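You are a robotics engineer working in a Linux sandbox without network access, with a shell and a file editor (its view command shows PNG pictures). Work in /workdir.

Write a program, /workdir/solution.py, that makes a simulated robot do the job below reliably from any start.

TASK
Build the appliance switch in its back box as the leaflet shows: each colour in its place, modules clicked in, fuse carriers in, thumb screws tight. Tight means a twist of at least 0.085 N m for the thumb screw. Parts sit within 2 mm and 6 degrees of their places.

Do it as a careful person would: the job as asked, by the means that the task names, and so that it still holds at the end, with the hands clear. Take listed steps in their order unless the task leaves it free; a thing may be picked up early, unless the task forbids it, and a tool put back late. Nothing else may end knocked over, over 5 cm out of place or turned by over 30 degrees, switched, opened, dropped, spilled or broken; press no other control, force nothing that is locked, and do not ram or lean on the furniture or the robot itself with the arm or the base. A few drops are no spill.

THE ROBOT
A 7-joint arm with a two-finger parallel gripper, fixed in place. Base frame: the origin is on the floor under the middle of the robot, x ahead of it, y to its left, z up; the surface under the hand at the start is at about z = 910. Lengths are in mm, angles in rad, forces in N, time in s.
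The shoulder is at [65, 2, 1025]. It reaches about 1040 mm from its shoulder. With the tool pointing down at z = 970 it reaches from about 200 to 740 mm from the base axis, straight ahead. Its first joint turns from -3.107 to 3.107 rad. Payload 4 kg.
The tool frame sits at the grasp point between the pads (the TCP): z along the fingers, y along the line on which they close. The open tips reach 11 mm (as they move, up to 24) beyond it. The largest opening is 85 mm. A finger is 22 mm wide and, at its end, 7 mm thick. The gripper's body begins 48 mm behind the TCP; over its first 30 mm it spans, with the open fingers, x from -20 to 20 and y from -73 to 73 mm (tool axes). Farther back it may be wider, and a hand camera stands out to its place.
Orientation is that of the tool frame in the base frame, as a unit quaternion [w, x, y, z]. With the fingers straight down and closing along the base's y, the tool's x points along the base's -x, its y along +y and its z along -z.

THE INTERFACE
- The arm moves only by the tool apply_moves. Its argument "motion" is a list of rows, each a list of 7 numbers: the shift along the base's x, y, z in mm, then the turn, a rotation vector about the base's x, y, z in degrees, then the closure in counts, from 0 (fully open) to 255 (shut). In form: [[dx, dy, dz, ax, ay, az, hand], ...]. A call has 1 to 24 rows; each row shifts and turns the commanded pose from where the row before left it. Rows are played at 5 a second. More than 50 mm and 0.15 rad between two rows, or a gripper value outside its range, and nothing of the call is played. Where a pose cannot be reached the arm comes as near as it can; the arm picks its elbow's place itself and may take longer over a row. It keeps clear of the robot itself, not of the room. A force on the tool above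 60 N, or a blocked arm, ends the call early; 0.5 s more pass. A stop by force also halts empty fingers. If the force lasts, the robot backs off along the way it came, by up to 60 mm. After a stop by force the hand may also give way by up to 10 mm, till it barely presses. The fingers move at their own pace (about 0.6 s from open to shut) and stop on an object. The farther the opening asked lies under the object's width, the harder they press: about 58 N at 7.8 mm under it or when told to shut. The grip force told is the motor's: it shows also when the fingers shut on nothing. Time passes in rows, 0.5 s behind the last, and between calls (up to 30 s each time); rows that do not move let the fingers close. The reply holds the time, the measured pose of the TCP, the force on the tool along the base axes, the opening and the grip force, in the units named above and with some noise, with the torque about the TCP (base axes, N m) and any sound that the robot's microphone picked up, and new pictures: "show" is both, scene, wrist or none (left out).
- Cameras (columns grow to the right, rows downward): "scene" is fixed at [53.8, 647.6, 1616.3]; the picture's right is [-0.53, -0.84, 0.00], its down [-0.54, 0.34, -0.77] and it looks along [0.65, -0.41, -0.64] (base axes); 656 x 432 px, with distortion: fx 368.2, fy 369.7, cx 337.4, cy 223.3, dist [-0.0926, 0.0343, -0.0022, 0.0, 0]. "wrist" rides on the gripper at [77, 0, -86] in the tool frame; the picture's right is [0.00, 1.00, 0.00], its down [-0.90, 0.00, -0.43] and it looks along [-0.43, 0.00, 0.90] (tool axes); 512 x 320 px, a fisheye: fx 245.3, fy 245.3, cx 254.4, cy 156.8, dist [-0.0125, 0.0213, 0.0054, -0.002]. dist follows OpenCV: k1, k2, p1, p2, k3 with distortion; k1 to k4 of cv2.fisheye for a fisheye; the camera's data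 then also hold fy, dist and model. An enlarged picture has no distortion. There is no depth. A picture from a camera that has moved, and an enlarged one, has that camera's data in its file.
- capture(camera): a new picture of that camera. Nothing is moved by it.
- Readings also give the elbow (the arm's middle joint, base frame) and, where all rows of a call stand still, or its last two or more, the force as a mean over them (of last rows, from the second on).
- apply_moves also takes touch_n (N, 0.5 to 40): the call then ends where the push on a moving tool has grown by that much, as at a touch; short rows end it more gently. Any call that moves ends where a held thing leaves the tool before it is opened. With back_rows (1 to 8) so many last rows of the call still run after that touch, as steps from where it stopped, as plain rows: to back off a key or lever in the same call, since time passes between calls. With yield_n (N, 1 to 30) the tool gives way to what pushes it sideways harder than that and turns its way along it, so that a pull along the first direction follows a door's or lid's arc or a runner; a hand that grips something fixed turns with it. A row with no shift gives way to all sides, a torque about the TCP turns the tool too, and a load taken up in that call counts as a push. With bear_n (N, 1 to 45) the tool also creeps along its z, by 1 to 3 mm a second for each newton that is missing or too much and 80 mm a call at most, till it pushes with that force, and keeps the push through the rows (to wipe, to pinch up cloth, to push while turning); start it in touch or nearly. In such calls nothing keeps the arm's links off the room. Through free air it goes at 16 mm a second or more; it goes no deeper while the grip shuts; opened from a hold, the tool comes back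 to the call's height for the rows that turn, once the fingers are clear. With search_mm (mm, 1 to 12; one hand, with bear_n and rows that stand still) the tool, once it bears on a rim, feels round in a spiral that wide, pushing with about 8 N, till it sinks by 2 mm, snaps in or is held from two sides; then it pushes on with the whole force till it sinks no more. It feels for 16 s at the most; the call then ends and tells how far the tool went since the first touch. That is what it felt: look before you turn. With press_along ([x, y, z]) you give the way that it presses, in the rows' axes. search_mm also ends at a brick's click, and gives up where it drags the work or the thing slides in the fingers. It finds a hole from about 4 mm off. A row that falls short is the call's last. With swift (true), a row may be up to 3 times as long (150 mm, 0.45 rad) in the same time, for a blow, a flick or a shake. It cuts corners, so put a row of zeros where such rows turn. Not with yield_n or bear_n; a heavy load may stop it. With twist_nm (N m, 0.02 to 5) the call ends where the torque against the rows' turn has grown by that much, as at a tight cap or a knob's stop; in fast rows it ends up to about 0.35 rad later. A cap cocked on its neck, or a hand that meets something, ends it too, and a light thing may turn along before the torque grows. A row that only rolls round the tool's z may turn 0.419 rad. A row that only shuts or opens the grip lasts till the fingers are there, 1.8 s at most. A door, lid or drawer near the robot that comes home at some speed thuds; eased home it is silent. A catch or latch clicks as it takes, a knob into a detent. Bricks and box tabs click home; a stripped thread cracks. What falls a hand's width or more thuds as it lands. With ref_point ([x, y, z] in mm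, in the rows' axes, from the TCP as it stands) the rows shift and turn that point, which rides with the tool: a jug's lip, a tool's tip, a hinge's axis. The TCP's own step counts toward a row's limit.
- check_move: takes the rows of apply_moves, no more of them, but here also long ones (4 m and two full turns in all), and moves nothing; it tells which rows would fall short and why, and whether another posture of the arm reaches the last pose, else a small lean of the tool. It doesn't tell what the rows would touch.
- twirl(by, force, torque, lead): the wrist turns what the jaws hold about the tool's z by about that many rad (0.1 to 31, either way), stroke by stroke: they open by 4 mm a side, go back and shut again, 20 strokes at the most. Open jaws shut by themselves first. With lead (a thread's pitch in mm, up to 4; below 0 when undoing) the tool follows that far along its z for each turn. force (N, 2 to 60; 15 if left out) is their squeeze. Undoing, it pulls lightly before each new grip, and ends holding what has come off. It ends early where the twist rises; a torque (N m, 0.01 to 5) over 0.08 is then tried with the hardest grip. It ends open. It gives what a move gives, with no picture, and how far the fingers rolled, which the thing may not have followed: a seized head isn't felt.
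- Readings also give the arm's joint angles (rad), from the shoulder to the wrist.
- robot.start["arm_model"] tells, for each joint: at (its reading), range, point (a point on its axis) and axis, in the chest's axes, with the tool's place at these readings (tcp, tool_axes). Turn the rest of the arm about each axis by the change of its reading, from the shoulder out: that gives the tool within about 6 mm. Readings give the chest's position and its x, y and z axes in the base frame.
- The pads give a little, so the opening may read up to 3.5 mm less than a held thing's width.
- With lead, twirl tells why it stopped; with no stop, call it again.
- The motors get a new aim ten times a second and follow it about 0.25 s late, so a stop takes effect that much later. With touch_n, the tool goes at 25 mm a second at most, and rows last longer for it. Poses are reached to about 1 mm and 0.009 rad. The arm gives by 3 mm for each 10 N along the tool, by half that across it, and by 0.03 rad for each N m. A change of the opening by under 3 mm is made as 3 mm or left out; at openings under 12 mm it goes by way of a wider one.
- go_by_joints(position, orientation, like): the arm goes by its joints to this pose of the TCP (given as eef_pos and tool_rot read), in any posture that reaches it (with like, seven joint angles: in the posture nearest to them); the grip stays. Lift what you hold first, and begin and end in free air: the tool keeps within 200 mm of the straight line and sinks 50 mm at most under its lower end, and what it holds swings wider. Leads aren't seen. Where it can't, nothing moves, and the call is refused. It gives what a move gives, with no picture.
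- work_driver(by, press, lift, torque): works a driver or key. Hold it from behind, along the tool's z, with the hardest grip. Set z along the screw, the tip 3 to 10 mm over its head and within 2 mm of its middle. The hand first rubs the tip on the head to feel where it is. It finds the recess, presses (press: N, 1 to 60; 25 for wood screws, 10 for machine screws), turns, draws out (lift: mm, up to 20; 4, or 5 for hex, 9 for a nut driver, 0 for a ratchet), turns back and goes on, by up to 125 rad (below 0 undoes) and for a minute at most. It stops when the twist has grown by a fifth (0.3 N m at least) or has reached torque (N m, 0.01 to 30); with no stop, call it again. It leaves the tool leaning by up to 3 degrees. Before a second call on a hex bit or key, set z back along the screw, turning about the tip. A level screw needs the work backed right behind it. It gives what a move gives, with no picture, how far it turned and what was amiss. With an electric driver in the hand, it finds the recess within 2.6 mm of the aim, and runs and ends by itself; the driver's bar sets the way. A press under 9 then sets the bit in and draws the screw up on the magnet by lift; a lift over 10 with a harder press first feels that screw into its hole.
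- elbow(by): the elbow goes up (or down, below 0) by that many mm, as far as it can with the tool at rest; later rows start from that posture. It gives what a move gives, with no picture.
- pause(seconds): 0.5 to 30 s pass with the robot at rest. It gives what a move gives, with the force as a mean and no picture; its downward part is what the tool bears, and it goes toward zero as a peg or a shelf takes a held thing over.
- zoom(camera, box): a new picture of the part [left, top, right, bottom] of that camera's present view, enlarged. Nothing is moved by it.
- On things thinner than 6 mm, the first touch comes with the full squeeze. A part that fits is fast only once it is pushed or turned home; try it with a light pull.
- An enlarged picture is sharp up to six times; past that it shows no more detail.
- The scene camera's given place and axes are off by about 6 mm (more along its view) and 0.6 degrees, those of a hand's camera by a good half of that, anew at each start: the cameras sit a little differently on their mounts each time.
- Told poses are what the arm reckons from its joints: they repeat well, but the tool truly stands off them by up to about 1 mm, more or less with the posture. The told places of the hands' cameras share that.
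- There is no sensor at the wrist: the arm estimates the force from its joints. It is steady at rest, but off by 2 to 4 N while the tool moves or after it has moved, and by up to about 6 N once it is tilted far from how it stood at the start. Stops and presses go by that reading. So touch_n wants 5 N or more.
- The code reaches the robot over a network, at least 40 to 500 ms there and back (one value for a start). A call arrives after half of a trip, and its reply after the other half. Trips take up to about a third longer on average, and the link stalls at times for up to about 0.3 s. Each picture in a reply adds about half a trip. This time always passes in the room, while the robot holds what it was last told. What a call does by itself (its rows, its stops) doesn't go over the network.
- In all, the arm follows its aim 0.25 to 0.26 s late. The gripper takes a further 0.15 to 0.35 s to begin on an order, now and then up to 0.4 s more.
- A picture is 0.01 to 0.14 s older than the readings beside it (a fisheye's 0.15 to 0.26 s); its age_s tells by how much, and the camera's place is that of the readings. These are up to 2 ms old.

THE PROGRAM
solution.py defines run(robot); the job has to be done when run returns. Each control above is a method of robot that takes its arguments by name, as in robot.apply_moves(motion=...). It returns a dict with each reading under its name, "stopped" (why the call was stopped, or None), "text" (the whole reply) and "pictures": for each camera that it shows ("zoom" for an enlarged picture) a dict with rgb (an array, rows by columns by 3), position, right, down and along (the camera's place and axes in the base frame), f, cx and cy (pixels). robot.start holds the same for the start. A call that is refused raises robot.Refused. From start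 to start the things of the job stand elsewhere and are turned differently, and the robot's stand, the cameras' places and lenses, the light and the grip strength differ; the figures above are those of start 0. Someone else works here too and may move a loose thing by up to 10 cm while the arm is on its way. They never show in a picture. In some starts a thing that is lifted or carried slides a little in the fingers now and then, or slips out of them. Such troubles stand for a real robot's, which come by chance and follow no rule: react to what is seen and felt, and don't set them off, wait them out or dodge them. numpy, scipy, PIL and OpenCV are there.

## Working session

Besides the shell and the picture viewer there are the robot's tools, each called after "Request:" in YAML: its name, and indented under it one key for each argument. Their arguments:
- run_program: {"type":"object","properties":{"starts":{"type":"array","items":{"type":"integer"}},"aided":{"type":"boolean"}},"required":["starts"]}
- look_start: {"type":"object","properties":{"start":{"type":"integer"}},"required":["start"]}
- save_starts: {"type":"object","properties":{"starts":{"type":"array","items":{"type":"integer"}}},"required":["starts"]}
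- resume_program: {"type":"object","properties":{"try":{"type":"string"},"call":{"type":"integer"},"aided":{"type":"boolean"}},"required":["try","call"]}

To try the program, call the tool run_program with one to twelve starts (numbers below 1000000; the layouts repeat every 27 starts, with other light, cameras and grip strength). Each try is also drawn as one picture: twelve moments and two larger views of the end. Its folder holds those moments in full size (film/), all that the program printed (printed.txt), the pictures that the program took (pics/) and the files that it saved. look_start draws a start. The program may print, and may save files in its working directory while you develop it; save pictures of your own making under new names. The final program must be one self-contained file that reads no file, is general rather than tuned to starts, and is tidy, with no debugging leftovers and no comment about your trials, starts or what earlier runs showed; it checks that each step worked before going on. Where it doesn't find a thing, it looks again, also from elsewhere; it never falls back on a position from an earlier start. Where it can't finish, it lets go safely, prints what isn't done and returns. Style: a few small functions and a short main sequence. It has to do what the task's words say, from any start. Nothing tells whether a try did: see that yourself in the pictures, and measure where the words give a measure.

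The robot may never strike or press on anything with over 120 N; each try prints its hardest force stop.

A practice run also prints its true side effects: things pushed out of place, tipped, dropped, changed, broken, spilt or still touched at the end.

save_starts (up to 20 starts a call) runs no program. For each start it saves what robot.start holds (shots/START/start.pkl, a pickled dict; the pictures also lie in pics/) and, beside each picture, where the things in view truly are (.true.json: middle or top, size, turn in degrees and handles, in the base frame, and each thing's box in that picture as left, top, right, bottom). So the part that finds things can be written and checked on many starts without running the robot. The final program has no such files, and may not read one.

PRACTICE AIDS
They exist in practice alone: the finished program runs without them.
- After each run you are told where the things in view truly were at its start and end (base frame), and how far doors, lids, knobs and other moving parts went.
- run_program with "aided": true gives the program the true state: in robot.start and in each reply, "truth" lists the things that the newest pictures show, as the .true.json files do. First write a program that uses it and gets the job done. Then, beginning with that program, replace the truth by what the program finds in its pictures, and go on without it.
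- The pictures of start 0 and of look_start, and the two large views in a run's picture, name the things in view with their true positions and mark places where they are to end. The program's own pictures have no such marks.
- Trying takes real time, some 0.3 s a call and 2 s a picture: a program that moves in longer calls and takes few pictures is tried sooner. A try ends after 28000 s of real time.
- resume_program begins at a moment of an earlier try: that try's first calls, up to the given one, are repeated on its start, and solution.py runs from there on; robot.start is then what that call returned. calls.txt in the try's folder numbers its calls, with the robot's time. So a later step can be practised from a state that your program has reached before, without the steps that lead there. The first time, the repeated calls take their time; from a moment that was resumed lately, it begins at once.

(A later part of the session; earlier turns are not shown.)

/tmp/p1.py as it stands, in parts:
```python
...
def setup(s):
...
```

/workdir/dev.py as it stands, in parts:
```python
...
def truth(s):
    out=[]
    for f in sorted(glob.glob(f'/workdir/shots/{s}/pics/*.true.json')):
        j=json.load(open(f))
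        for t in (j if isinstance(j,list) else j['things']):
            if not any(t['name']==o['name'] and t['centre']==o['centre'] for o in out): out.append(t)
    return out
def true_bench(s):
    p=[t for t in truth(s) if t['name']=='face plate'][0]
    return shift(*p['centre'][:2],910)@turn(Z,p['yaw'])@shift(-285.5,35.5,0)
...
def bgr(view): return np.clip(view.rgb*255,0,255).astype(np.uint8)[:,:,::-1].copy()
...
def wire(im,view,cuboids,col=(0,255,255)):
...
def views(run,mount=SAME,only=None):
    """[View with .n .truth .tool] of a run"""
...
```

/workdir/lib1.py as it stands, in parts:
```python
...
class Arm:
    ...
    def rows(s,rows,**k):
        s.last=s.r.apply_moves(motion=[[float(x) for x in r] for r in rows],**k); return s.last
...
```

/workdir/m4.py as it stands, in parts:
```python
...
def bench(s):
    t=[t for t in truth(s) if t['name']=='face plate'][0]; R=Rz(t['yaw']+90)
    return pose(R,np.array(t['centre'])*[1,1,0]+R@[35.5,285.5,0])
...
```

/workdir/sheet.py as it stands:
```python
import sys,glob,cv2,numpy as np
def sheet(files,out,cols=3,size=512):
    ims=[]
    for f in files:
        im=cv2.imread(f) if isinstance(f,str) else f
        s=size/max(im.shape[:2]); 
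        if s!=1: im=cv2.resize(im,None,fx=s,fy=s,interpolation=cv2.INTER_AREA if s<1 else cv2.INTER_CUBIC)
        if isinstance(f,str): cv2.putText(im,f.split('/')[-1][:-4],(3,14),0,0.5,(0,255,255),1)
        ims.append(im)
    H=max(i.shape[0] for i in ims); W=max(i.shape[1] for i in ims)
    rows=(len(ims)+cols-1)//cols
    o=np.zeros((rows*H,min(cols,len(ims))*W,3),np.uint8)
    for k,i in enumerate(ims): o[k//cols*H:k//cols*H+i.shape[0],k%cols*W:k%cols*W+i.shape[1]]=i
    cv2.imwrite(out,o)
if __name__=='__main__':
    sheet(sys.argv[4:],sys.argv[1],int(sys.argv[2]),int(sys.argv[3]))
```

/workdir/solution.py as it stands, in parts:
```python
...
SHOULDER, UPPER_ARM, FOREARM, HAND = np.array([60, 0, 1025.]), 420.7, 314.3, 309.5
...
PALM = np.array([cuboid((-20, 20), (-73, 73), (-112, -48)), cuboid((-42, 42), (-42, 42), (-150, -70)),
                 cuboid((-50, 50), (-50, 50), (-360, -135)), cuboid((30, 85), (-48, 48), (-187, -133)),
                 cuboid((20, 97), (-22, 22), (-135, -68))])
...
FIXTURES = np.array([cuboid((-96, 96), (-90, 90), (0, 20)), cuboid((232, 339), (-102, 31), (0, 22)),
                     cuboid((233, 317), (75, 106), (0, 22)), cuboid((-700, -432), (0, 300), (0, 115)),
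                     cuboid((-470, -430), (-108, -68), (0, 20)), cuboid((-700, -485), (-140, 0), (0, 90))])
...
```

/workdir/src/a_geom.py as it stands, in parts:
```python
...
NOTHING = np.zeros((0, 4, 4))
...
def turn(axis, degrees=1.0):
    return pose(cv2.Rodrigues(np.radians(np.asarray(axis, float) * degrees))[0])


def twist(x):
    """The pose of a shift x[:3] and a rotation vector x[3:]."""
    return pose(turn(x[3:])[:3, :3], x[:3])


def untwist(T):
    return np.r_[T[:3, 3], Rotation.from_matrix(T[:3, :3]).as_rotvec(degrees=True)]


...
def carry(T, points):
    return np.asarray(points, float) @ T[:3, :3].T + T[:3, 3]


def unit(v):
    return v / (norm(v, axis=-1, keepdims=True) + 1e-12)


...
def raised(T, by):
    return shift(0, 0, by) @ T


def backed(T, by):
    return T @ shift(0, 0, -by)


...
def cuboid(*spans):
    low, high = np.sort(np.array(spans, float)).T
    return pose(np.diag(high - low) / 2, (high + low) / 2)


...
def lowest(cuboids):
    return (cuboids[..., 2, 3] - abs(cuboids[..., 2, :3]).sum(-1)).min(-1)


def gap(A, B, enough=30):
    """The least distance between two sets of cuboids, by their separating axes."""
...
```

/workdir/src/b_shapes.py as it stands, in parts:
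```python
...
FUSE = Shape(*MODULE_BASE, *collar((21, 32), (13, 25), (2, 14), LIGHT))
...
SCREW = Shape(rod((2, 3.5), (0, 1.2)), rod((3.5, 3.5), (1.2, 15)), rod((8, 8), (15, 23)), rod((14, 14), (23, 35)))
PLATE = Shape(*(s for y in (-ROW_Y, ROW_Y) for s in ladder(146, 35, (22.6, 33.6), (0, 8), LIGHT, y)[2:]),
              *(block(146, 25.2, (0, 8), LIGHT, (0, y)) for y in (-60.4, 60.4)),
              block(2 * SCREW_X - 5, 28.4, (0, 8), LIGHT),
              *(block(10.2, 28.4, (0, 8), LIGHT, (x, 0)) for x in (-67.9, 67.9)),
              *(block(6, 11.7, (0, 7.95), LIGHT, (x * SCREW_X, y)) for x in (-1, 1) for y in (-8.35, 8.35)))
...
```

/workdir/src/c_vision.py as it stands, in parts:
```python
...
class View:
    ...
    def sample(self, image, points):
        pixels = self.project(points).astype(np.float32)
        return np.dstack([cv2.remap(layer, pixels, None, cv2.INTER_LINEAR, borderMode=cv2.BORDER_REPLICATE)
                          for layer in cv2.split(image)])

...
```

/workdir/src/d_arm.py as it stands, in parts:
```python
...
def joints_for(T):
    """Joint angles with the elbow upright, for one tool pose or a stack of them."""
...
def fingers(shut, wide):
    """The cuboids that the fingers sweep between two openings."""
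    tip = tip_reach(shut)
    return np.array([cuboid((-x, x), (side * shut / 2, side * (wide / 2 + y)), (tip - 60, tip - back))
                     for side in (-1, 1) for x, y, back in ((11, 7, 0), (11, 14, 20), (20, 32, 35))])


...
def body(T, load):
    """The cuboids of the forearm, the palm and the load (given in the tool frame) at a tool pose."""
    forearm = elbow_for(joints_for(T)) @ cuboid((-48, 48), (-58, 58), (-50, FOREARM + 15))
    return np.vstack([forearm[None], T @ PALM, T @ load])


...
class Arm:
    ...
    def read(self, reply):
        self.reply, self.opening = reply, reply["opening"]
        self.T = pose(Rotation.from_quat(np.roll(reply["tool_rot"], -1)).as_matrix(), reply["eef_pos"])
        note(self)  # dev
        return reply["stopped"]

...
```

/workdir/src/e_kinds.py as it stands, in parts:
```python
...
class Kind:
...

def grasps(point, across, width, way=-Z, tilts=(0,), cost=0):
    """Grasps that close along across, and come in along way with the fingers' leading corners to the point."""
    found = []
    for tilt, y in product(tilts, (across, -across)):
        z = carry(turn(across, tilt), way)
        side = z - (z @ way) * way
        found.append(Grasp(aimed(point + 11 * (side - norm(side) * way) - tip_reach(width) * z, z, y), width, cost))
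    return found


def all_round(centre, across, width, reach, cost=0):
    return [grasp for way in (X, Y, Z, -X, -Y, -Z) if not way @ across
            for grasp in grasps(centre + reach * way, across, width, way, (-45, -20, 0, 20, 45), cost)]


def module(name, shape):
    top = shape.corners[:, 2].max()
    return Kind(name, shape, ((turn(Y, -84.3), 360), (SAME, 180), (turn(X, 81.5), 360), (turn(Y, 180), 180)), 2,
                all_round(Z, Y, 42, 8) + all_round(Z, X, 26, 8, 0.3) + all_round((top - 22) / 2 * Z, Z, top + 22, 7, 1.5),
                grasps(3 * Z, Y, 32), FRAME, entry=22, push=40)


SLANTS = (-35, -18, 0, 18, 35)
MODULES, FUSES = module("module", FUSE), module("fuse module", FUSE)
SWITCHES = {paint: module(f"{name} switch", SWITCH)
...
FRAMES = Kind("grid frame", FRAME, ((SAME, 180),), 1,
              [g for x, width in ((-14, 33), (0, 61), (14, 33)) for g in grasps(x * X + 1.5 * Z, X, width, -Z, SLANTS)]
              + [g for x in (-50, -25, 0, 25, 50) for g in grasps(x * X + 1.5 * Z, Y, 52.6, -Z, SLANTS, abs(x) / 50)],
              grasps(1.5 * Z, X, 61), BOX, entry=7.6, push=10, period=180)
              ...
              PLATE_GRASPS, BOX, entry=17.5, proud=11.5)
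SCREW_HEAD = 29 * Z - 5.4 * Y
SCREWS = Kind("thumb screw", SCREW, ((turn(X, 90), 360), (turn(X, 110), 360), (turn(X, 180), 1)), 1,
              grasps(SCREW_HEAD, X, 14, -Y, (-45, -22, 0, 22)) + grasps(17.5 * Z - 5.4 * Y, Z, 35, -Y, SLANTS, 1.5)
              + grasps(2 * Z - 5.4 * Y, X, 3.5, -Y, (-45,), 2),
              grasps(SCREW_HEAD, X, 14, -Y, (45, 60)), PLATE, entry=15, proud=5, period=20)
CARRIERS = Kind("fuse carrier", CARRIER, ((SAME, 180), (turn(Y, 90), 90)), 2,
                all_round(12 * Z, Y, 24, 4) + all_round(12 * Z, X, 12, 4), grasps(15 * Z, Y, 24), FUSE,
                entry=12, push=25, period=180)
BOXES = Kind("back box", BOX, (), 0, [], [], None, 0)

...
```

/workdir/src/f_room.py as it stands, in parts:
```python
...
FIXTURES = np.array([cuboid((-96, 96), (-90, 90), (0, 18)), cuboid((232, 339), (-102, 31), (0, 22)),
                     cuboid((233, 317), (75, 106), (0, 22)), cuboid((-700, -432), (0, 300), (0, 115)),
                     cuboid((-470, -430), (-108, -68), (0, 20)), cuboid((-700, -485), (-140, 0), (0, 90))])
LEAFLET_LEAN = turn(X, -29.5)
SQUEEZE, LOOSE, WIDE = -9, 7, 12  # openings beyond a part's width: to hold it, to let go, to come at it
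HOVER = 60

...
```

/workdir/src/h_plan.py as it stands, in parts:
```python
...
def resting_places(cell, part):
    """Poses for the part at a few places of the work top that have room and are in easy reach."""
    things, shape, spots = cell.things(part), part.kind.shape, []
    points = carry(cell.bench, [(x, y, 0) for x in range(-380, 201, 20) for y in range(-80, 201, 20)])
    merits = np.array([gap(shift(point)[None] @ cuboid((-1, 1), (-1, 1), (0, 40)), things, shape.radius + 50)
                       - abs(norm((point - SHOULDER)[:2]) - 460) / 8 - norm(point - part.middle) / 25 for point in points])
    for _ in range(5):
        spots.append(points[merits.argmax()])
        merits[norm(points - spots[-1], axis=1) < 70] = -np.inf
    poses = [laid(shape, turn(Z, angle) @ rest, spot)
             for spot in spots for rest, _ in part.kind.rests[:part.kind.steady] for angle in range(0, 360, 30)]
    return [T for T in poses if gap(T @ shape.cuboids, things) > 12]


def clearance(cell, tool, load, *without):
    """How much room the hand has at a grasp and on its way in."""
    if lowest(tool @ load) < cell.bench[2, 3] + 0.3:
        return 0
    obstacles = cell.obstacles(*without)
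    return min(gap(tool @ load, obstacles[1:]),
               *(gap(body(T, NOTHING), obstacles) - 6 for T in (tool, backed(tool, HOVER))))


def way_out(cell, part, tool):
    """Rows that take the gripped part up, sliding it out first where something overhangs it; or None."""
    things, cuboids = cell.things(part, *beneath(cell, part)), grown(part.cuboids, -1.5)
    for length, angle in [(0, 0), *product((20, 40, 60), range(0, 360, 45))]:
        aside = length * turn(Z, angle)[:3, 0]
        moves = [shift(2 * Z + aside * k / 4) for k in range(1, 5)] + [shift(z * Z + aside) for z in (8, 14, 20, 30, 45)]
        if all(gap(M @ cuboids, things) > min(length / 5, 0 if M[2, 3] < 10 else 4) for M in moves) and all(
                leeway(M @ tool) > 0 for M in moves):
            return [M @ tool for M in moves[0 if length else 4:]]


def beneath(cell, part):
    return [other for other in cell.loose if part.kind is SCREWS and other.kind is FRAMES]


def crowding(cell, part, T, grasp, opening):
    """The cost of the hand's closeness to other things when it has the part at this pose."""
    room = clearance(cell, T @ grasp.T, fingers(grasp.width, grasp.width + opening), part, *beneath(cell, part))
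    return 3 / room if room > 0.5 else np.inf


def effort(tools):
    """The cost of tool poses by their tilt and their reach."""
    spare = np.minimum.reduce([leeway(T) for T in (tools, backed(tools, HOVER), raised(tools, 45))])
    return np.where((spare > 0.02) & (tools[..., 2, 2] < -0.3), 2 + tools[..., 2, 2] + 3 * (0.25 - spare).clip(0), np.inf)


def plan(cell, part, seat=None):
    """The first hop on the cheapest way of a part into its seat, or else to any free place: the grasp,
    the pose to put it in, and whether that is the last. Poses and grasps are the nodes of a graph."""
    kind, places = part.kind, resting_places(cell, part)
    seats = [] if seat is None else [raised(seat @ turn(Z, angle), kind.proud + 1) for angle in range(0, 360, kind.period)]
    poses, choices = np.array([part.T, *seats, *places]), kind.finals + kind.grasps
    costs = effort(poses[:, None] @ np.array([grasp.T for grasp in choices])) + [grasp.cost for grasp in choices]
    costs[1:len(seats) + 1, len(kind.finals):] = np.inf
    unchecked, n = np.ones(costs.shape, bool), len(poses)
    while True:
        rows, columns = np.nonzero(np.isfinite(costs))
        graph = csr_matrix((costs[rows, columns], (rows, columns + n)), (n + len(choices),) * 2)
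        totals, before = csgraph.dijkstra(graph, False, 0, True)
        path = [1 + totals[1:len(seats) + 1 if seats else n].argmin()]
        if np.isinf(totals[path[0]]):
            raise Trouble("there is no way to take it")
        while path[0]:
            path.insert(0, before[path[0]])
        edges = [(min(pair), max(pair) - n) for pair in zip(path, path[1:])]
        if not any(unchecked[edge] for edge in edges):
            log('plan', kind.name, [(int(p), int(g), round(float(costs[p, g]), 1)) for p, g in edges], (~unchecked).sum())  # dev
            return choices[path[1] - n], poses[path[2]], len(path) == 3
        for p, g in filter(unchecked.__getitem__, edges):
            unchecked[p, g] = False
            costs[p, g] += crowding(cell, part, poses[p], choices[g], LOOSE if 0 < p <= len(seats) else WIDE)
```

```bash
cd /workdir; cat > /tmp/p2.py <<'E'
exec(open('/tmp/p1.py').read().split("if __name__")[0])
for s in map(int,sys.argv[1:]):
    cell=setup(s)
    for kind,seat in STEPS:
        seat=cell.bench@seat; c=[p for p in cell.loose if p.kind is kind]
        if not c: continue
        part=c[0]
        try: plan(cell,part,seat)
        except Trouble:
            G=kind.finals+kind.grasps; e=effort(part.T@np.array([g.T for g in G])); cr=np.array([crowding(cell,part,part.T,g,WIDE) if np.isfinite(x) else np.inf for g,x in zip(G,e)])
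            S=raised(seat,kind.proud+1); es=effort(S@np.array([g.T for g in kind.finals]))
            near=sorted((round(gap(part.cuboids,p.cuboids,60)),p.kind.name) for p in cell.parts if p is not part)[:3]
            print(s,kind.name,carry(inv(cell.bench),part.middle).round(),'r',round(norm((part.middle-SHOULDER)[:2])),'reach',np.isfinite(e).sum(),'free',np.isfinite(cr).sum(),'seat',es,[round(clearance(cell,S@g.T,fingers(g.width,g.width+LOOSE),part),1) for g in kind.finals],'places',len(resting_places(cell,part)),near)
        part.T,part.seated=seat,True
E
python3 /tmp/p2.py 1 3 4 7 9 12
```

```text
1 fuse carrier [ 71. 112.  12.] r 631 reach 20 free 0 seat [1. 1.] [np.float64(4.0), np.float64(4.0)] places 120 [(27, 'face plate'), (35, 'back box'), (43, 'grid frame')]
3 yellow switch [-123.  -76.   13.] r 383 reach 20 free 0 seat [1. 1.] [np.float64(4.0), np.float64(4.0)] places 120 [(28, 'back box'), (32, 'fuse carrier'), (37, 'grid frame')]
3 fuse carrier [ 63. 104.  12.] r 542 reach 22 free 0 seat [1. 1.] [np.float64(4.0), np.float64(4.0)] places 120 [(25, 'face plate'), (28, 'back box'), (36, 'grid frame')]
4 fuse module [-10. 114.  13.] r 605 reach 20 free 0 seat [1. 1.] [np.float64(4.0), np.float64(4.0)] places 120 [(23, 'back box'), (31, 'grid frame'), (33, 'fuse module')]
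4 thumb screw [276. 122.   7.] r 604 reach 16 free 0 seat [inf inf inf inf] [np.float64(2.3), np.float64(2.3), np.float64(0.7), np.float64(0.7)] places 60 [(60, 'back box'), (60, 'blue switch'), (60, 'face plate')]
4 fuse carrier [-330.  240.   12.] r 856 reach 6 free 0 seat [1. 1.] [np.float64(4.0), np.float64(4.0)] places 120 [(60, 'back box'), (60, 'blue switch'), (60, 'face plate')]
7 fuse carrier [ -37. -104.   12.] r 358 reach 21 free 0 seat [1. 1.] [np.float64(4.0), np.float64(4.0)] places 120 [(25, 'face plate'), (26, 'back box'), (34, 'grid frame')]
9 green switch [-226.  170.   13.] r 724 reach 14 free 7 seat [1. 1.] [np.float64(4.0), np.float64(4.0)] places 120 [(58, 'fuse module'), (60, 'back box'), (60, 'blue switch')]
9 yellow switch [-71. 174.  13.] r 697 reach 1 free 1 seat [1. 1.] [np.float64(4.0), np.float64(4.0)] places 120 [(60, 'back box'), (60, 'blue switch'), (60, 'face plate')]
9 fuse carrier [-106.   36.   12.] r 565 reach 17 free 0 seat [1. 1.] [np.float64(4.0), np.float64(4.0)] places 120 [(27, 'face plate'), (31, 'back box'), (34, 'grid frame')]
12 green switch [-428.  -41.   13.] r 679 reach 18 free 0 seat [1. 1.] [np.float64(4.0), np.float64(4.0)] places 120 [(60, 'back box'), (60, 'blue switch'), (60, 'face plate')]
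```

```bash
cd /workdir; cat > /tmp/a.py <<'E'
from dev import *
M={0:[-0.06,0.3,0.24,-0.27,-0.42,0.47],2:[0.25,1.06,0.94,0.3,0.09,-0.09],8:[-3.54,0.24,0.09,0.11,0.06,0.15],11:[-2.56,0.19,3.04,0,-0.4,-0.6]}
ims=[]
for s,ks in ((0,(8,9,17)),(11,(8,9,16))):
    B=true_bench(s)
    for v in views(f'015_start{s}',twist(M[s]),only=lambda k,n:k in ks):
        ims.append(wire(bgr(v),v,B@FIXTURES))
sheet(ims,'v/a.png',3,560)
for t in truth(9)+truth(12):
    if t['name'][:3] in('yel','gre'): print(t)
print(sorted({t['name'] for s in range(14) for t in truth(s)}))
E
python3 /tmp/a.py
```

```text
{'name': 'green switch module', 'centre': [748.0, 227.0, 923.0], 'size': [26.0, 42.0, 40.0], 'yaw': -137.0, 'tilt': 84, 'foot_top_z': [908.0, 938.0], 'box': [82, 259, 103, 278]}
{'name': 'yellow switch module', 'centre': [753.0, 72.0, 923.0], 'size': [26.0, 42.0, 40.0], 'yaw': 15.0, 'tilt': 84, 'foot_top_z': [908.0, 938.0], 'box': [112, 218, 130, 234]}
{'name': 'green switch module', 'centre': [487.0, 528.0, 923.0], 'size': [26.0, 42.0, 40.0], 'yaw': -79.0, 'tilt': 84, 'foot_top_z': [908.0, 938.0], 'box': [370, 164, 383, 174]}
{'name': 'yellow switch module', 'centre': [625.0, 451.0, 923.0], 'size': [26.0, 42.0, 40.0], 'yaw': 41.0, 'tilt': 84, 'foot_top_z': [908.0, 938.0], 'box': [409, 176, 423, 189]}
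['blue switch module', 'face plate', 'fuse carrier', 'fuse module', 'green switch module', 'grid frame', 'red switch module', 'thumb screw', 'yellow switch module']
```

View /workdir/v/a.png

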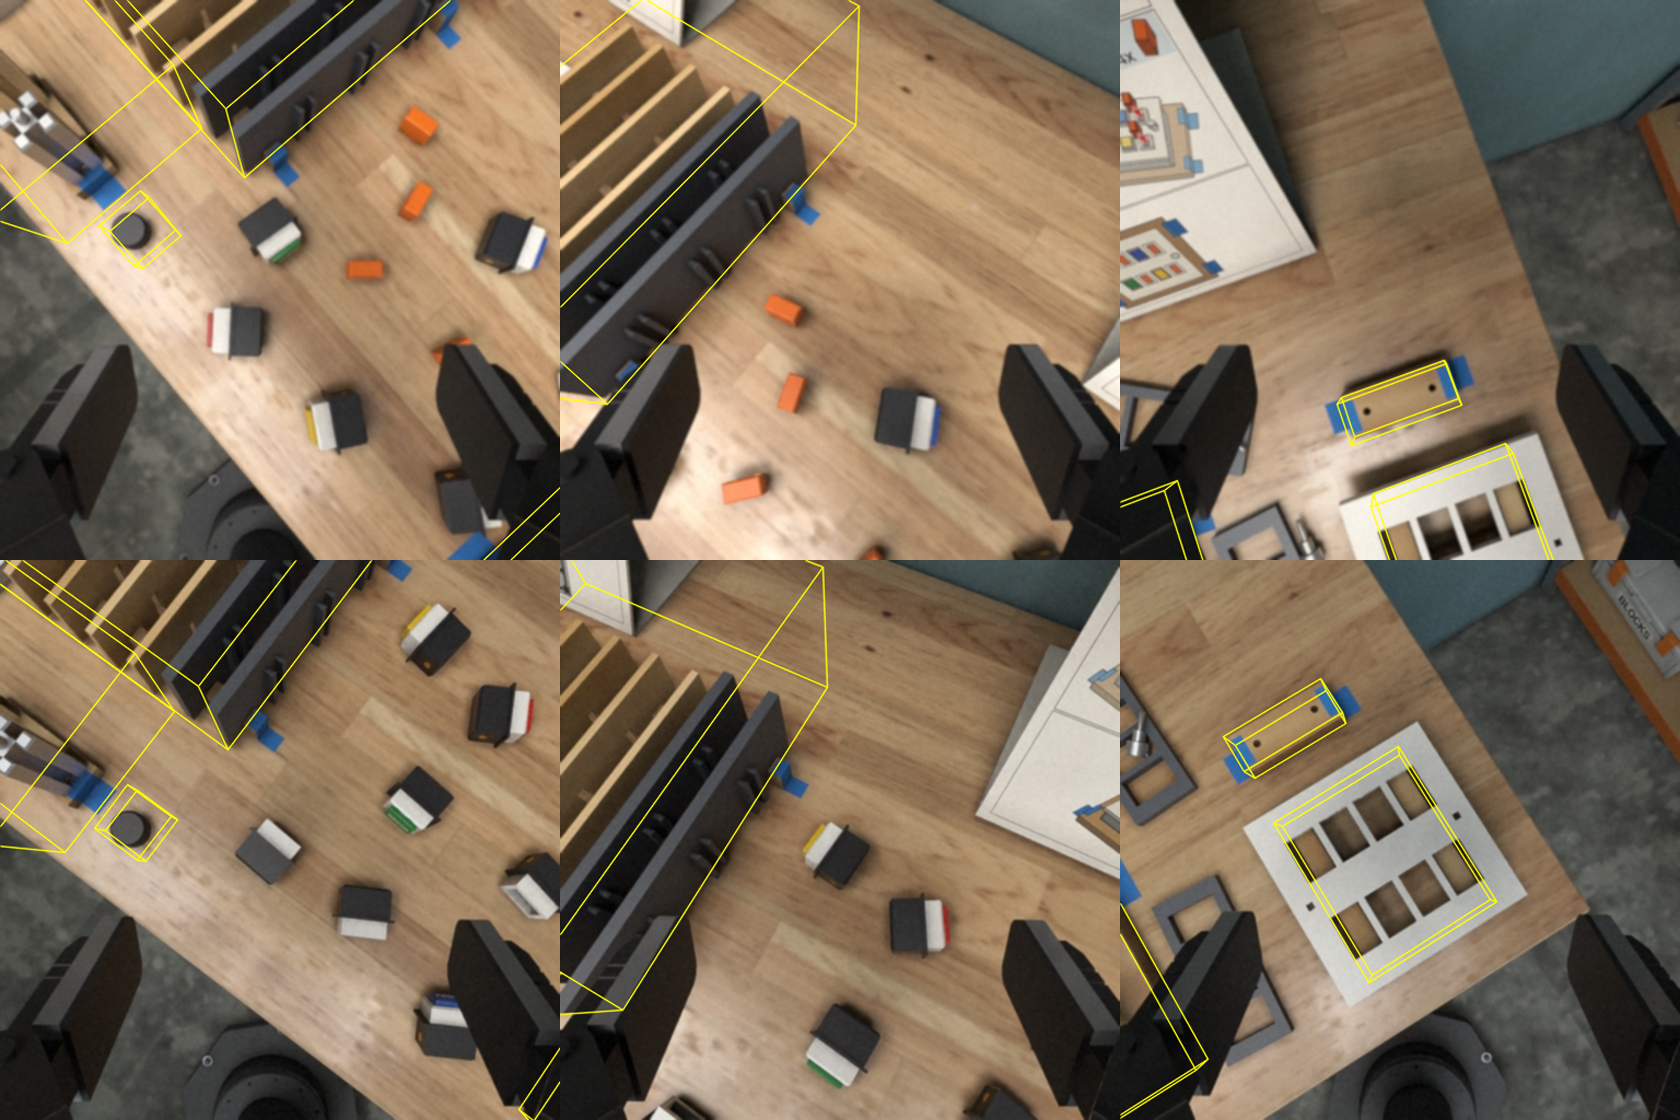

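```bash
cd /workdir; cat > /tmp/a.py <<'E'
exec(open('/tmp/p1.py').read().split("if __name__")[0])
M={0:[-0.06,0.3,0.24,-0.27,-0.42,0.47],11:[-2.56,0.19,3.04,0,-0.4,-0.6]}
V={(s,k):v for s in M for k,v in zip((8,9),views(f'015_start{s}',twist(M[s]),only=lambda k,n:k in(8,9)))}
def ray(s,k,u):
    v=V[s,k]; u=(np.array(u)%560)*512/560; B=inv(true_bench(s)); return carry(B,v.eye),B[:3,:3]@v.T[:3,:3]@np.r_[(u-v.centre)/v.f,1]
def tri(*R):
    A=sum(np.eye(3)-np.outer(unit(d),unit(d)) for e,d in R); b=sum((np.eye(3)-np.outer(unit(d),unit(d)))@e for e,d in R); return np.linalg.solve(A,b).round()
def at(r,ax,val): e,d=r; return (e+d*(val-e[ax])/d[ax]).round()
print('near board back top',tri(ray(0,9,(795,118)),ray(11,9,(775,692))),at(ray(0,9,(797,120)),0,-432),'foot back',at(ray(0,9,(806,172)),2,0),'foot front',at(ray(0,8,(245,176)),2,0),'front top',at(ray(0,8,(224,128)),0,-432))
print('2nd board',tri(ray(0,9,(752,92)),ray(11,9,(730,673))),'wood',tri(ray(0,9,(725,88)),ray(11,9,(690,668))))
print('puck',at(ray(0,8,(127,231)),2,12),at(ray(0,8,(110,231)),2,12),at(ray(11,8,(127,829)),2,12),'tape',at(ray(0,8,(110,195)),2,0),'rods top',tri(ray(0,8,(25,100)),ray(11,8,(10,715))))
cell=setup(9)
for name in ('yellow','green'):
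    part=[p for p in cell.loose if name in p.kind.name][0]; G=part.kind.grasps
    T=part.T@np.array([g.T for g in G]); ok=T[:,2,2]<-.5
    for g,t in zip(np.array(G)[ok],T[ok]):
        if g.width!=26: print(name,g.width,t[:3,2],joints_for(backed(t,60)),effort(t))
E
python3 /tmp/a.py | head -50
```

```text
near board back top [-427.  222.   86.] [-432.  229.   76.] foot back [-438.  236.    0.] foot front [-433.    1.    0.] front top [-432.   -4.   98.]
2nd board [-447.  209.  108.] wood [-531.  246.   27.]
puck [-457.  -96.   12.] [-465. -106.   12.] [-453.  -95.   12.] tape [-492.  -90.    0.] rods top [-407.  -61.  241.]
yellow 42 [-0.75 -0.2  -0.63] [ 0.15  1.43  0.    0.    0.16  2.59 -2.93] inf
yellow 42 [-0.75 -0.2  -0.63] [0.15 1.43 0.   0.   0.16 2.59 0.21] inf
yellow 42 [ 0.61  0.16 -0.78] [ 0.02  0.48  0.    1.66 -0.44  0.36 -2.54] inf
yellow 42 [ 0.61  0.16 -0.78] [ 0.02  0.48  0.    1.66 -0.44  0.36  0.6 ] inf
yellow 42 [ 0.23  0.06 -0.97] [ 0.08  0.76  0.    0.91 -0.05  1.23 -2.95] inf
yellow 42 [ 0.23  0.06 -0.97] [ 0.08  0.76  0.    0.91 -0.05  1.23  0.19] 1.0297042737240036
yellow 42 [-0.1  -0.03 -0.99] [ 0.11  1.21  0.    0.    0.02  2.04 -2.98] inf
yellow 42 [-0.1  -0.03 -0.99] [0.11 1.21 0.   0.   0.02 2.04 0.16] inf
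yellow 42 [-0.42 -0.11 -0.9 ] [ 0.13  1.29  0.    0.    0.08  2.3  -2.98] inf
yellow 42 [-0.42 -0.11 -0.9 ] [0.13 1.29 0.   0.   0.08 2.3  0.17] inf
yellow 42 [-0.75 -0.2  -0.63] [ 0.15  1.42  0.    0.    0.17  2.6  -2.93] inf
yellow 42 [-0.75 -0.2  -0.63] [0.15 1.42 0.   0.   0.17 2.6  0.21] inf
yellow 42 [ 0.61  0.16 -0.78] [ 0.02  0.48  0.    1.7  -0.48  0.34 -2.49] inf
yellow 42 [ 0.61  0.16 -0.78] [ 0.02  0.48  0.    1.7  -0.48  0.34  0.65] inf
yellow 39.5 [-0.25  0.66 -0.7 ] [-0.23  1.37 -0.    0.   -0.77  2.13 -1.42] inf
yellow 39.5 [-0.25  0.66 -0.7 ] [-0.23  1.37 -0.    0.   -0.77  2.13  1.72] inf
yellow 39.5 [-0.25  0.66 -0.7 ] [-0.23  1.36 -0.    0.   -0.77  2.14 -1.44] inf
yellow 39.5 [-0.25  0.66 -0.7 ] [-0.23  1.36 -0.    0.   -0.77  2.14  1.7 ] inf
yellow 39.5 [-0.18  0.3  -0.93] [-0.06  1.24 -0.    0.   -0.34  2.09 -1.41] inf
yellow 39.5 [-0.18  0.3  -0.93] [-0.06  1.24 -0.    0.   -0.34  2.09  1.73] inf
yellow 39.5 [-0.1  -0.03 -0.99] [ 0.11  1.21  0.    0.    0.02  2.04 -1.41] inf
yellow 39.5 [-0.1  -0.03 -0.99] [0.11 1.21 0.   0.   0.02 2.04 1.73] inf
yellow 39.5 [-0.01 -0.36 -0.93] [ 0.29  1.23  0.    0.    0.38  2.   -1.43] inf
yellow 39.5 [-0.01 -0.36 -0.93] [0.29 1.23 0.   0.   0.38 2.   1.71] inf
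yellow 39.5 [ 0.11 -0.7  -0.7 ] [ 0.48  1.34  0.    0.    0.82  1.96 -1.48] inf
yellow 39.5 [ 0.11 -0.7  -0.7 ] [0.48 1.34 0.   0.   0.82 1.96 1.66] inf
yellow 39.5 [ 0.11 -0.7  -0.7 ] [ 0.49  1.35  0.    0.    0.81  1.96 -1.5 ] inf
yellow 39.5 [ 0.11 -0.7  -0.7 ] [0.49 1.35 0.   0.   0.81 1.96 1.64] inf
green 42 [ 0.57  0.53 -0.63] [ 0.05  0.6   0.    1.71 -1.44  0.53  1.91] 1.712389607098327
green 42 [ 0.57  0.53 -0.63] [ 0.05  0.6   0.    1.71 -1.44  0.53 -1.24] 1.712389607098327
green 42 [-0.46 -0.43 -0.78] [0.43 1.36 0.   0.   0.31 2.41 0.49] inf
green 42 [-0.46 -0.43 -0.78] [ 0.43  1.36  0.    0.    0.31  2.41 -2.65] inf
green 42 [-0.18 -0.16 -0.97] [0.37 1.25 0.   0.   0.11 2.12 0.43] inf
green 42 [-0.18 -0.16 -0.97] [ 0.37  1.25  0.    0.    0.11  2.12 -2.71] inf
green 42 [ 0.08  0.07 -0.99] [ 0.3   1.19  0.    0.   -0.05  1.86  0.44] inf
green 42 [ 0.08  0.07 -0.99] [ 0.3   1.19  0.    0.   -0.05  1.86 -2.7 ] inf
green 42 [ 0.32  0.3  -0.9 ] [ 0.2   0.71  0.    1.1  -0.28  0.96  0.67] 1.1012059537008332
green 42 [ 0.32  0.3  -0.9 ] [ 0.2   0.71  0.    1.1  -0.28  0.96 -2.47] 1.1012059537008332
green 42 [ 0.57  0.53 -0.63] [ 0.06  0.59  0.    1.68 -1.39  0.53  1.84] 1.7217508510611086
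green 42 [ 0.57  0.53 -0.63] [ 0.06  0.59  0.    1.68 -1.39  0.53 -1.3 ] 1.7217508510611086
green 42 [-0.46 -0.43 -0.78] [0.43 1.37 0.   0.   0.3  2.4  0.48] inf
green 42 [-0.46 -0.43 -0.78] [ 0.43  1.37  0.    0.    0.3   2.4  -2.66] inf
green 39.5 [ 0.54 -0.47 -0.7 ] [0.71 0.9  0.   0.97 0.83 1.26 1.3 ] 1.296766823746596
green 39.5 [ 0.54 -0.47 -0.7 ] [ 0.71  0.9   0.    0.97  0.83  1.26 -1.84] 1.296766823746596
green 39.5 [ 0.54 -0.47 -0.7 ] [0.7  0.89 0.   0.96 0.83 1.26 1.32] 1.2967668237465957
green 39.5 [ 0.54 -0.47 -0.7 ] [ 0.7   0.89  0.    0.96  0.83  1.26 -1.82] 1.2967668237465957
green 39.5 [ 0.31 -0.18 -0.93] [0.48 0.9  0.   0.67 0.31 1.38 1.79] 1.0654551137124182
```

```bash
cd /workdir; python3 - <<'E'
s=open('src/f_room.py').read()
s=s.replace("""cuboid((-700, -432), (0, 300), (0, 115)),
                     cuboid((-470, -430), (-108, -68), (0, 20)), cuboid((-700, -485), (-140, 0), (0, 90))])""","""cuboid((-700, -428), (-3, 300), (0, 112)),
                     cuboid((-472, -438), (-112, -78), (0, 15)), cuboid((-700, -490), (-118, -65), (0, 100))])""")
s=s.replace("SQUEEZE, LOOSE, WIDE = -9, 7, 12  # openings beyond a part's width: to hold it, to let go, to come at it\nHOVER = 60","HOVER = 60  # how far back from a grasp the hand looks at it")
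open('src/f_room.py','w').write(s)

s=open('src/e_kinds.py').read()
s=s.replace("(-45, -20, 0, 20, 45)","(-45, *SLANTS, 45)").replace("SLANTS = (-35, -18, 0, 18, 35)\n","").replace("def grasps(point","SLANTS = (-32, -18, 0, 18, 32)\n\n\ndef grasps(point")
s=s.replace("""all_round((top - 22) / 2 * Z, Z, top + 22, 7, 1.5),
""","""all_round((top - 22) / 2 * Z, Z, top + 22, 7, 1.5)
                + grasps(Z + 7 * X, Y, 42, -X, SLANTS[1:4], 1.5),
""")
s=s.replace("""all_round(12 * Z, X, 12, 4), grasps(15 * Z, Y, 24), FUSE,
                entry=12""","""all_round(12 * Z, X, 12, 4)
                + grasps(19.5 * Z, Y, 24, -Z, SLANTS[1:4], 1.5) + grasps(19.5 * Z, X, 12, -Z, SLANTS[1:4], 1.5),
                grasps(15 * Z, Y, 24), FUSE, entry=12""")
s=s[:s.index("SCREW_HEAD =")]+'''SCREWS = Kind("thumb screw", SCREW, ((turn(X, 90), 360), (turn(X, 110), 360), (turn(X, 180), 1)), 1,
              [g for z, across, width, tilts, cost in ((29, X, 14, (-45, -22, 0, 22), 0), (20, X, 14, (0,), 1),
                                                       (38, X, 14, (0,), 1), (17.5, Z, 35, SLANTS, 1.5),
                                                       (2, X, 3.5, (-45, 0), 2))
               for g in grasps(z * Z - 5.4 * Y, across, width, -Y, tilts, cost)],
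              grasps(29 * Z - 5.4 * Y, X, 14, -Y, (45, 60)), PLATE, entry=15, proud=5, period=20)
'''+s[s.index("CARRIERS ="):]
open('src/e_kinds.py','w').write(s)

s=open('src/h_plan.py').read()
s=s.replace("""things, shape.radius + 50)
                       - abs(norm((point - SHOULDER)[:2]) - 460) / 8 - norm(point - part.middle) / 25 for point in points])""","""things, shape.radius + 35)
                       - max(abs(norm((point - SHOULDER)[:2]) - 450), 70) / 3 - norm(point - part.middle) / 40
                       for point in points])""")
a=s.index("def clearance"); b=s.index("def way_out")
s=s[:a]+'''def beneath(cell, part):
    """The grid frames, if the part is a screw: those may lie on them."""
    return [other for other in cell.loose if part.kind is SCREWS and other.kind is FRAMES]


def clearance(cell, part, tool, width):
    """How much room the hand has around the part, just clear of it, and on its way in."""
    tips, obstacles = tool @ fingers(width, width + 5), cell.obstacles(part, *beneath(cell, part))
    if lowest(tips) < cell.bench[2, 3] + 0.3:
        return 0
    return min(gap(tips, obstacles[1:]), *(gap(body(T, NOTHING), obstacles) - 5 for T in (tool, backed(tool, HOVER))))


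'''+s[b:]
a=s.index("def beneath",b+400); b=s.index("def effort")
s=s[:a]+s[b:]
s=s.replace("""            unchecked[p, g] = False
            costs[p, g] += crowding(cell, part, poses[p], choices[g], LOOSE if 0 < p <= len(seats) else WIDE)
""","""            room = clearance(cell, part, poses[p] @ choices[g].T, choices[g].width)
            costs[p, g], unchecked[p, g] = costs[p, g] + 5 / room if room > 0.7 else np.inf, False
""")
open('src/h_plan.py','w').write(s)
E
grep -n "^def " src/h_plan.py; sed -i 's/crowding(cell,part,part.T,g,WIDE)/(1 if clearance(cell,part,part.T@g.T,g.width)>.7 else np.inf)/; s/clearance(cell,S@g.T,fingers(g.width,g.width+LOOSE),part)/float(clearance(cell,part,S@g.T,g.width))/' /tmp/p2.py
(python3 /tmp/p2.py 0 1 2 3 4 5 6 > /tmp/o1 2>&1 &  python3 /tmp/p2.py 7 8 9 10 11 12 13 > /tmp/o2 2>&1; wait); cat /tmp/o1 /tmp/o2 | cut -c1-300
```

```text
3:def resting_places(cell, part):
18:def beneath(cell, part):
23:def clearance(cell, part, tool, width):
31:def way_out(cell, part, tool):
42:def effort(tools):
48:def plan(cell, part, seat=None):
1 fuse carrier [ 71. 112.  12.] r 631 reach 36 free 0 seat [1. 1.] [4.0, 4.0] places 120 [(27, 'face plate'), (35, 'back box'), (43, 'grid frame')]
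4 fuse carrier [-330.  240.   12.] r 856 reach 10 free 0 seat [1. 1.] [4.0, 4.0] places 120 [(60, 'back box'), (60, 'blue switch'), (60, 'face plate')]
12 green switch [-428.  -41.   13.] r 679 reach 30 free 0 seat [1. 1.] [4.0, 4.0] places 120 [(60, 'back box'), (60, 'blue switch'), (60, 'face plate')]
```

```bash
cd /workdir; cat > /tmp/a.py <<'E'
exec(open('/tmp/p1.py').read().split("if __name__")[0])
for s,pt in ((1,(71,112,12)),(4,(-330,240,12)),(12,(-428,-41,13))):
    cell=setup(s); part=min(cell.loose,key=lambda p:norm(p.middle-carry(cell.bench,pt))); cell.parts=[cell.parts[0],part]
    O=cell.obstacles(part); print(s,untwist(inv(cell.bench)@part.T)); rows=[]
    for g in part.kind.finals+part.kind.grasps:
        t=part.T@g.T
        if np.isfinite(effort(t)):
            best=[]
            for T in (t,backed(t,60)):
                Bd=body(T,fingers(g.width,g.width+5))
                for i,b in enumerate(Bd):
                    for j,o in enumerate(O[:14]):
                        if not (j==0 and i>5): best.append((round(float(gap(b[None],o[None])),1),i,j))
            rows.append((min(best),g.width,(inv(cell.bench)@t)[:3,2].round(2).tolist()))
    for r in sorted(rows)[::-1][:4]: print('  ',r)
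E
python3 /tmp/a.py
```

```text
1 [ 70.5 111.5   0.    0.    0.  -60. ]
   ((4.9, 9, 4), 24, [-0.15, 0.27, -0.95])
   ((4.9, 6, 4), 24, [-0.15, 0.27, -0.95])
   ((2.6, 9, 4), 12, [0.0, 0.0, -1.0])
   ((2.6, 9, 4), 12, [0.0, 0.0, -1.0])
4 [-329.5  240.5    0.     0.     0.    80. ]
   ((8.7, 1, 10), 12, [-0.84, 0.15, -0.53])
   ((2.3, 1, 7), 24, [0.12, 0.7, -0.71])
   ((2.3, 1, 7), 24, [0.12, 0.7, -0.71])
   ((-1.5, 1, 10), 12, [-0.94, 0.17, -0.31])
12 [-429.7   -41.93   13.03    8.06  -83.72    8.95]
   ((3.3, 1, 9), np.float64(39.5), [-0.21, 0.68, -0.7])
   ((3.3, 1, 9), np.float64(39.5), [-0.21, 0.68, -0.7])
   ((2.7, 8, 8), np.float64(39.5), [-0.21, 0.68, -0.7])
   ((1.2, 1, 9), np.float64(39.5), [-0.19, 0.5, -0.84])
```

```bash
cd /workdir; cat > /tmp/a.py <<'E'
from dev import *
v=views('015_start0',only=lambda k,n:k==1)[0]
k=np.arange(0,600)/5; G=np.stack(np.broadcast_arrays(11.+0*k[:,None],-(k[None,:]-0),25-k[:,None]),-1)
im=v.sample(v.rgb,carry(v.tool,G))[:,:,::-1]**.5; im=(im*255).clip(0,255).astype(np.uint8).copy()
for C in np.vstack([fingers(85,85),PALM[:1]]):
    lo,hi=carry(C,[[-1,-1,-1],[1,1,1]]); cv2.rectangle(im,(int(-lo[1]*5),int((25-lo[2])*5)),(int(-hi[1]*5),int((25-hi[2])*5)),(0,255,255),1)
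cv2.imwrite('v/a.png',im)
E
python3 /tmp/a.py
```

```text
(no output)
```

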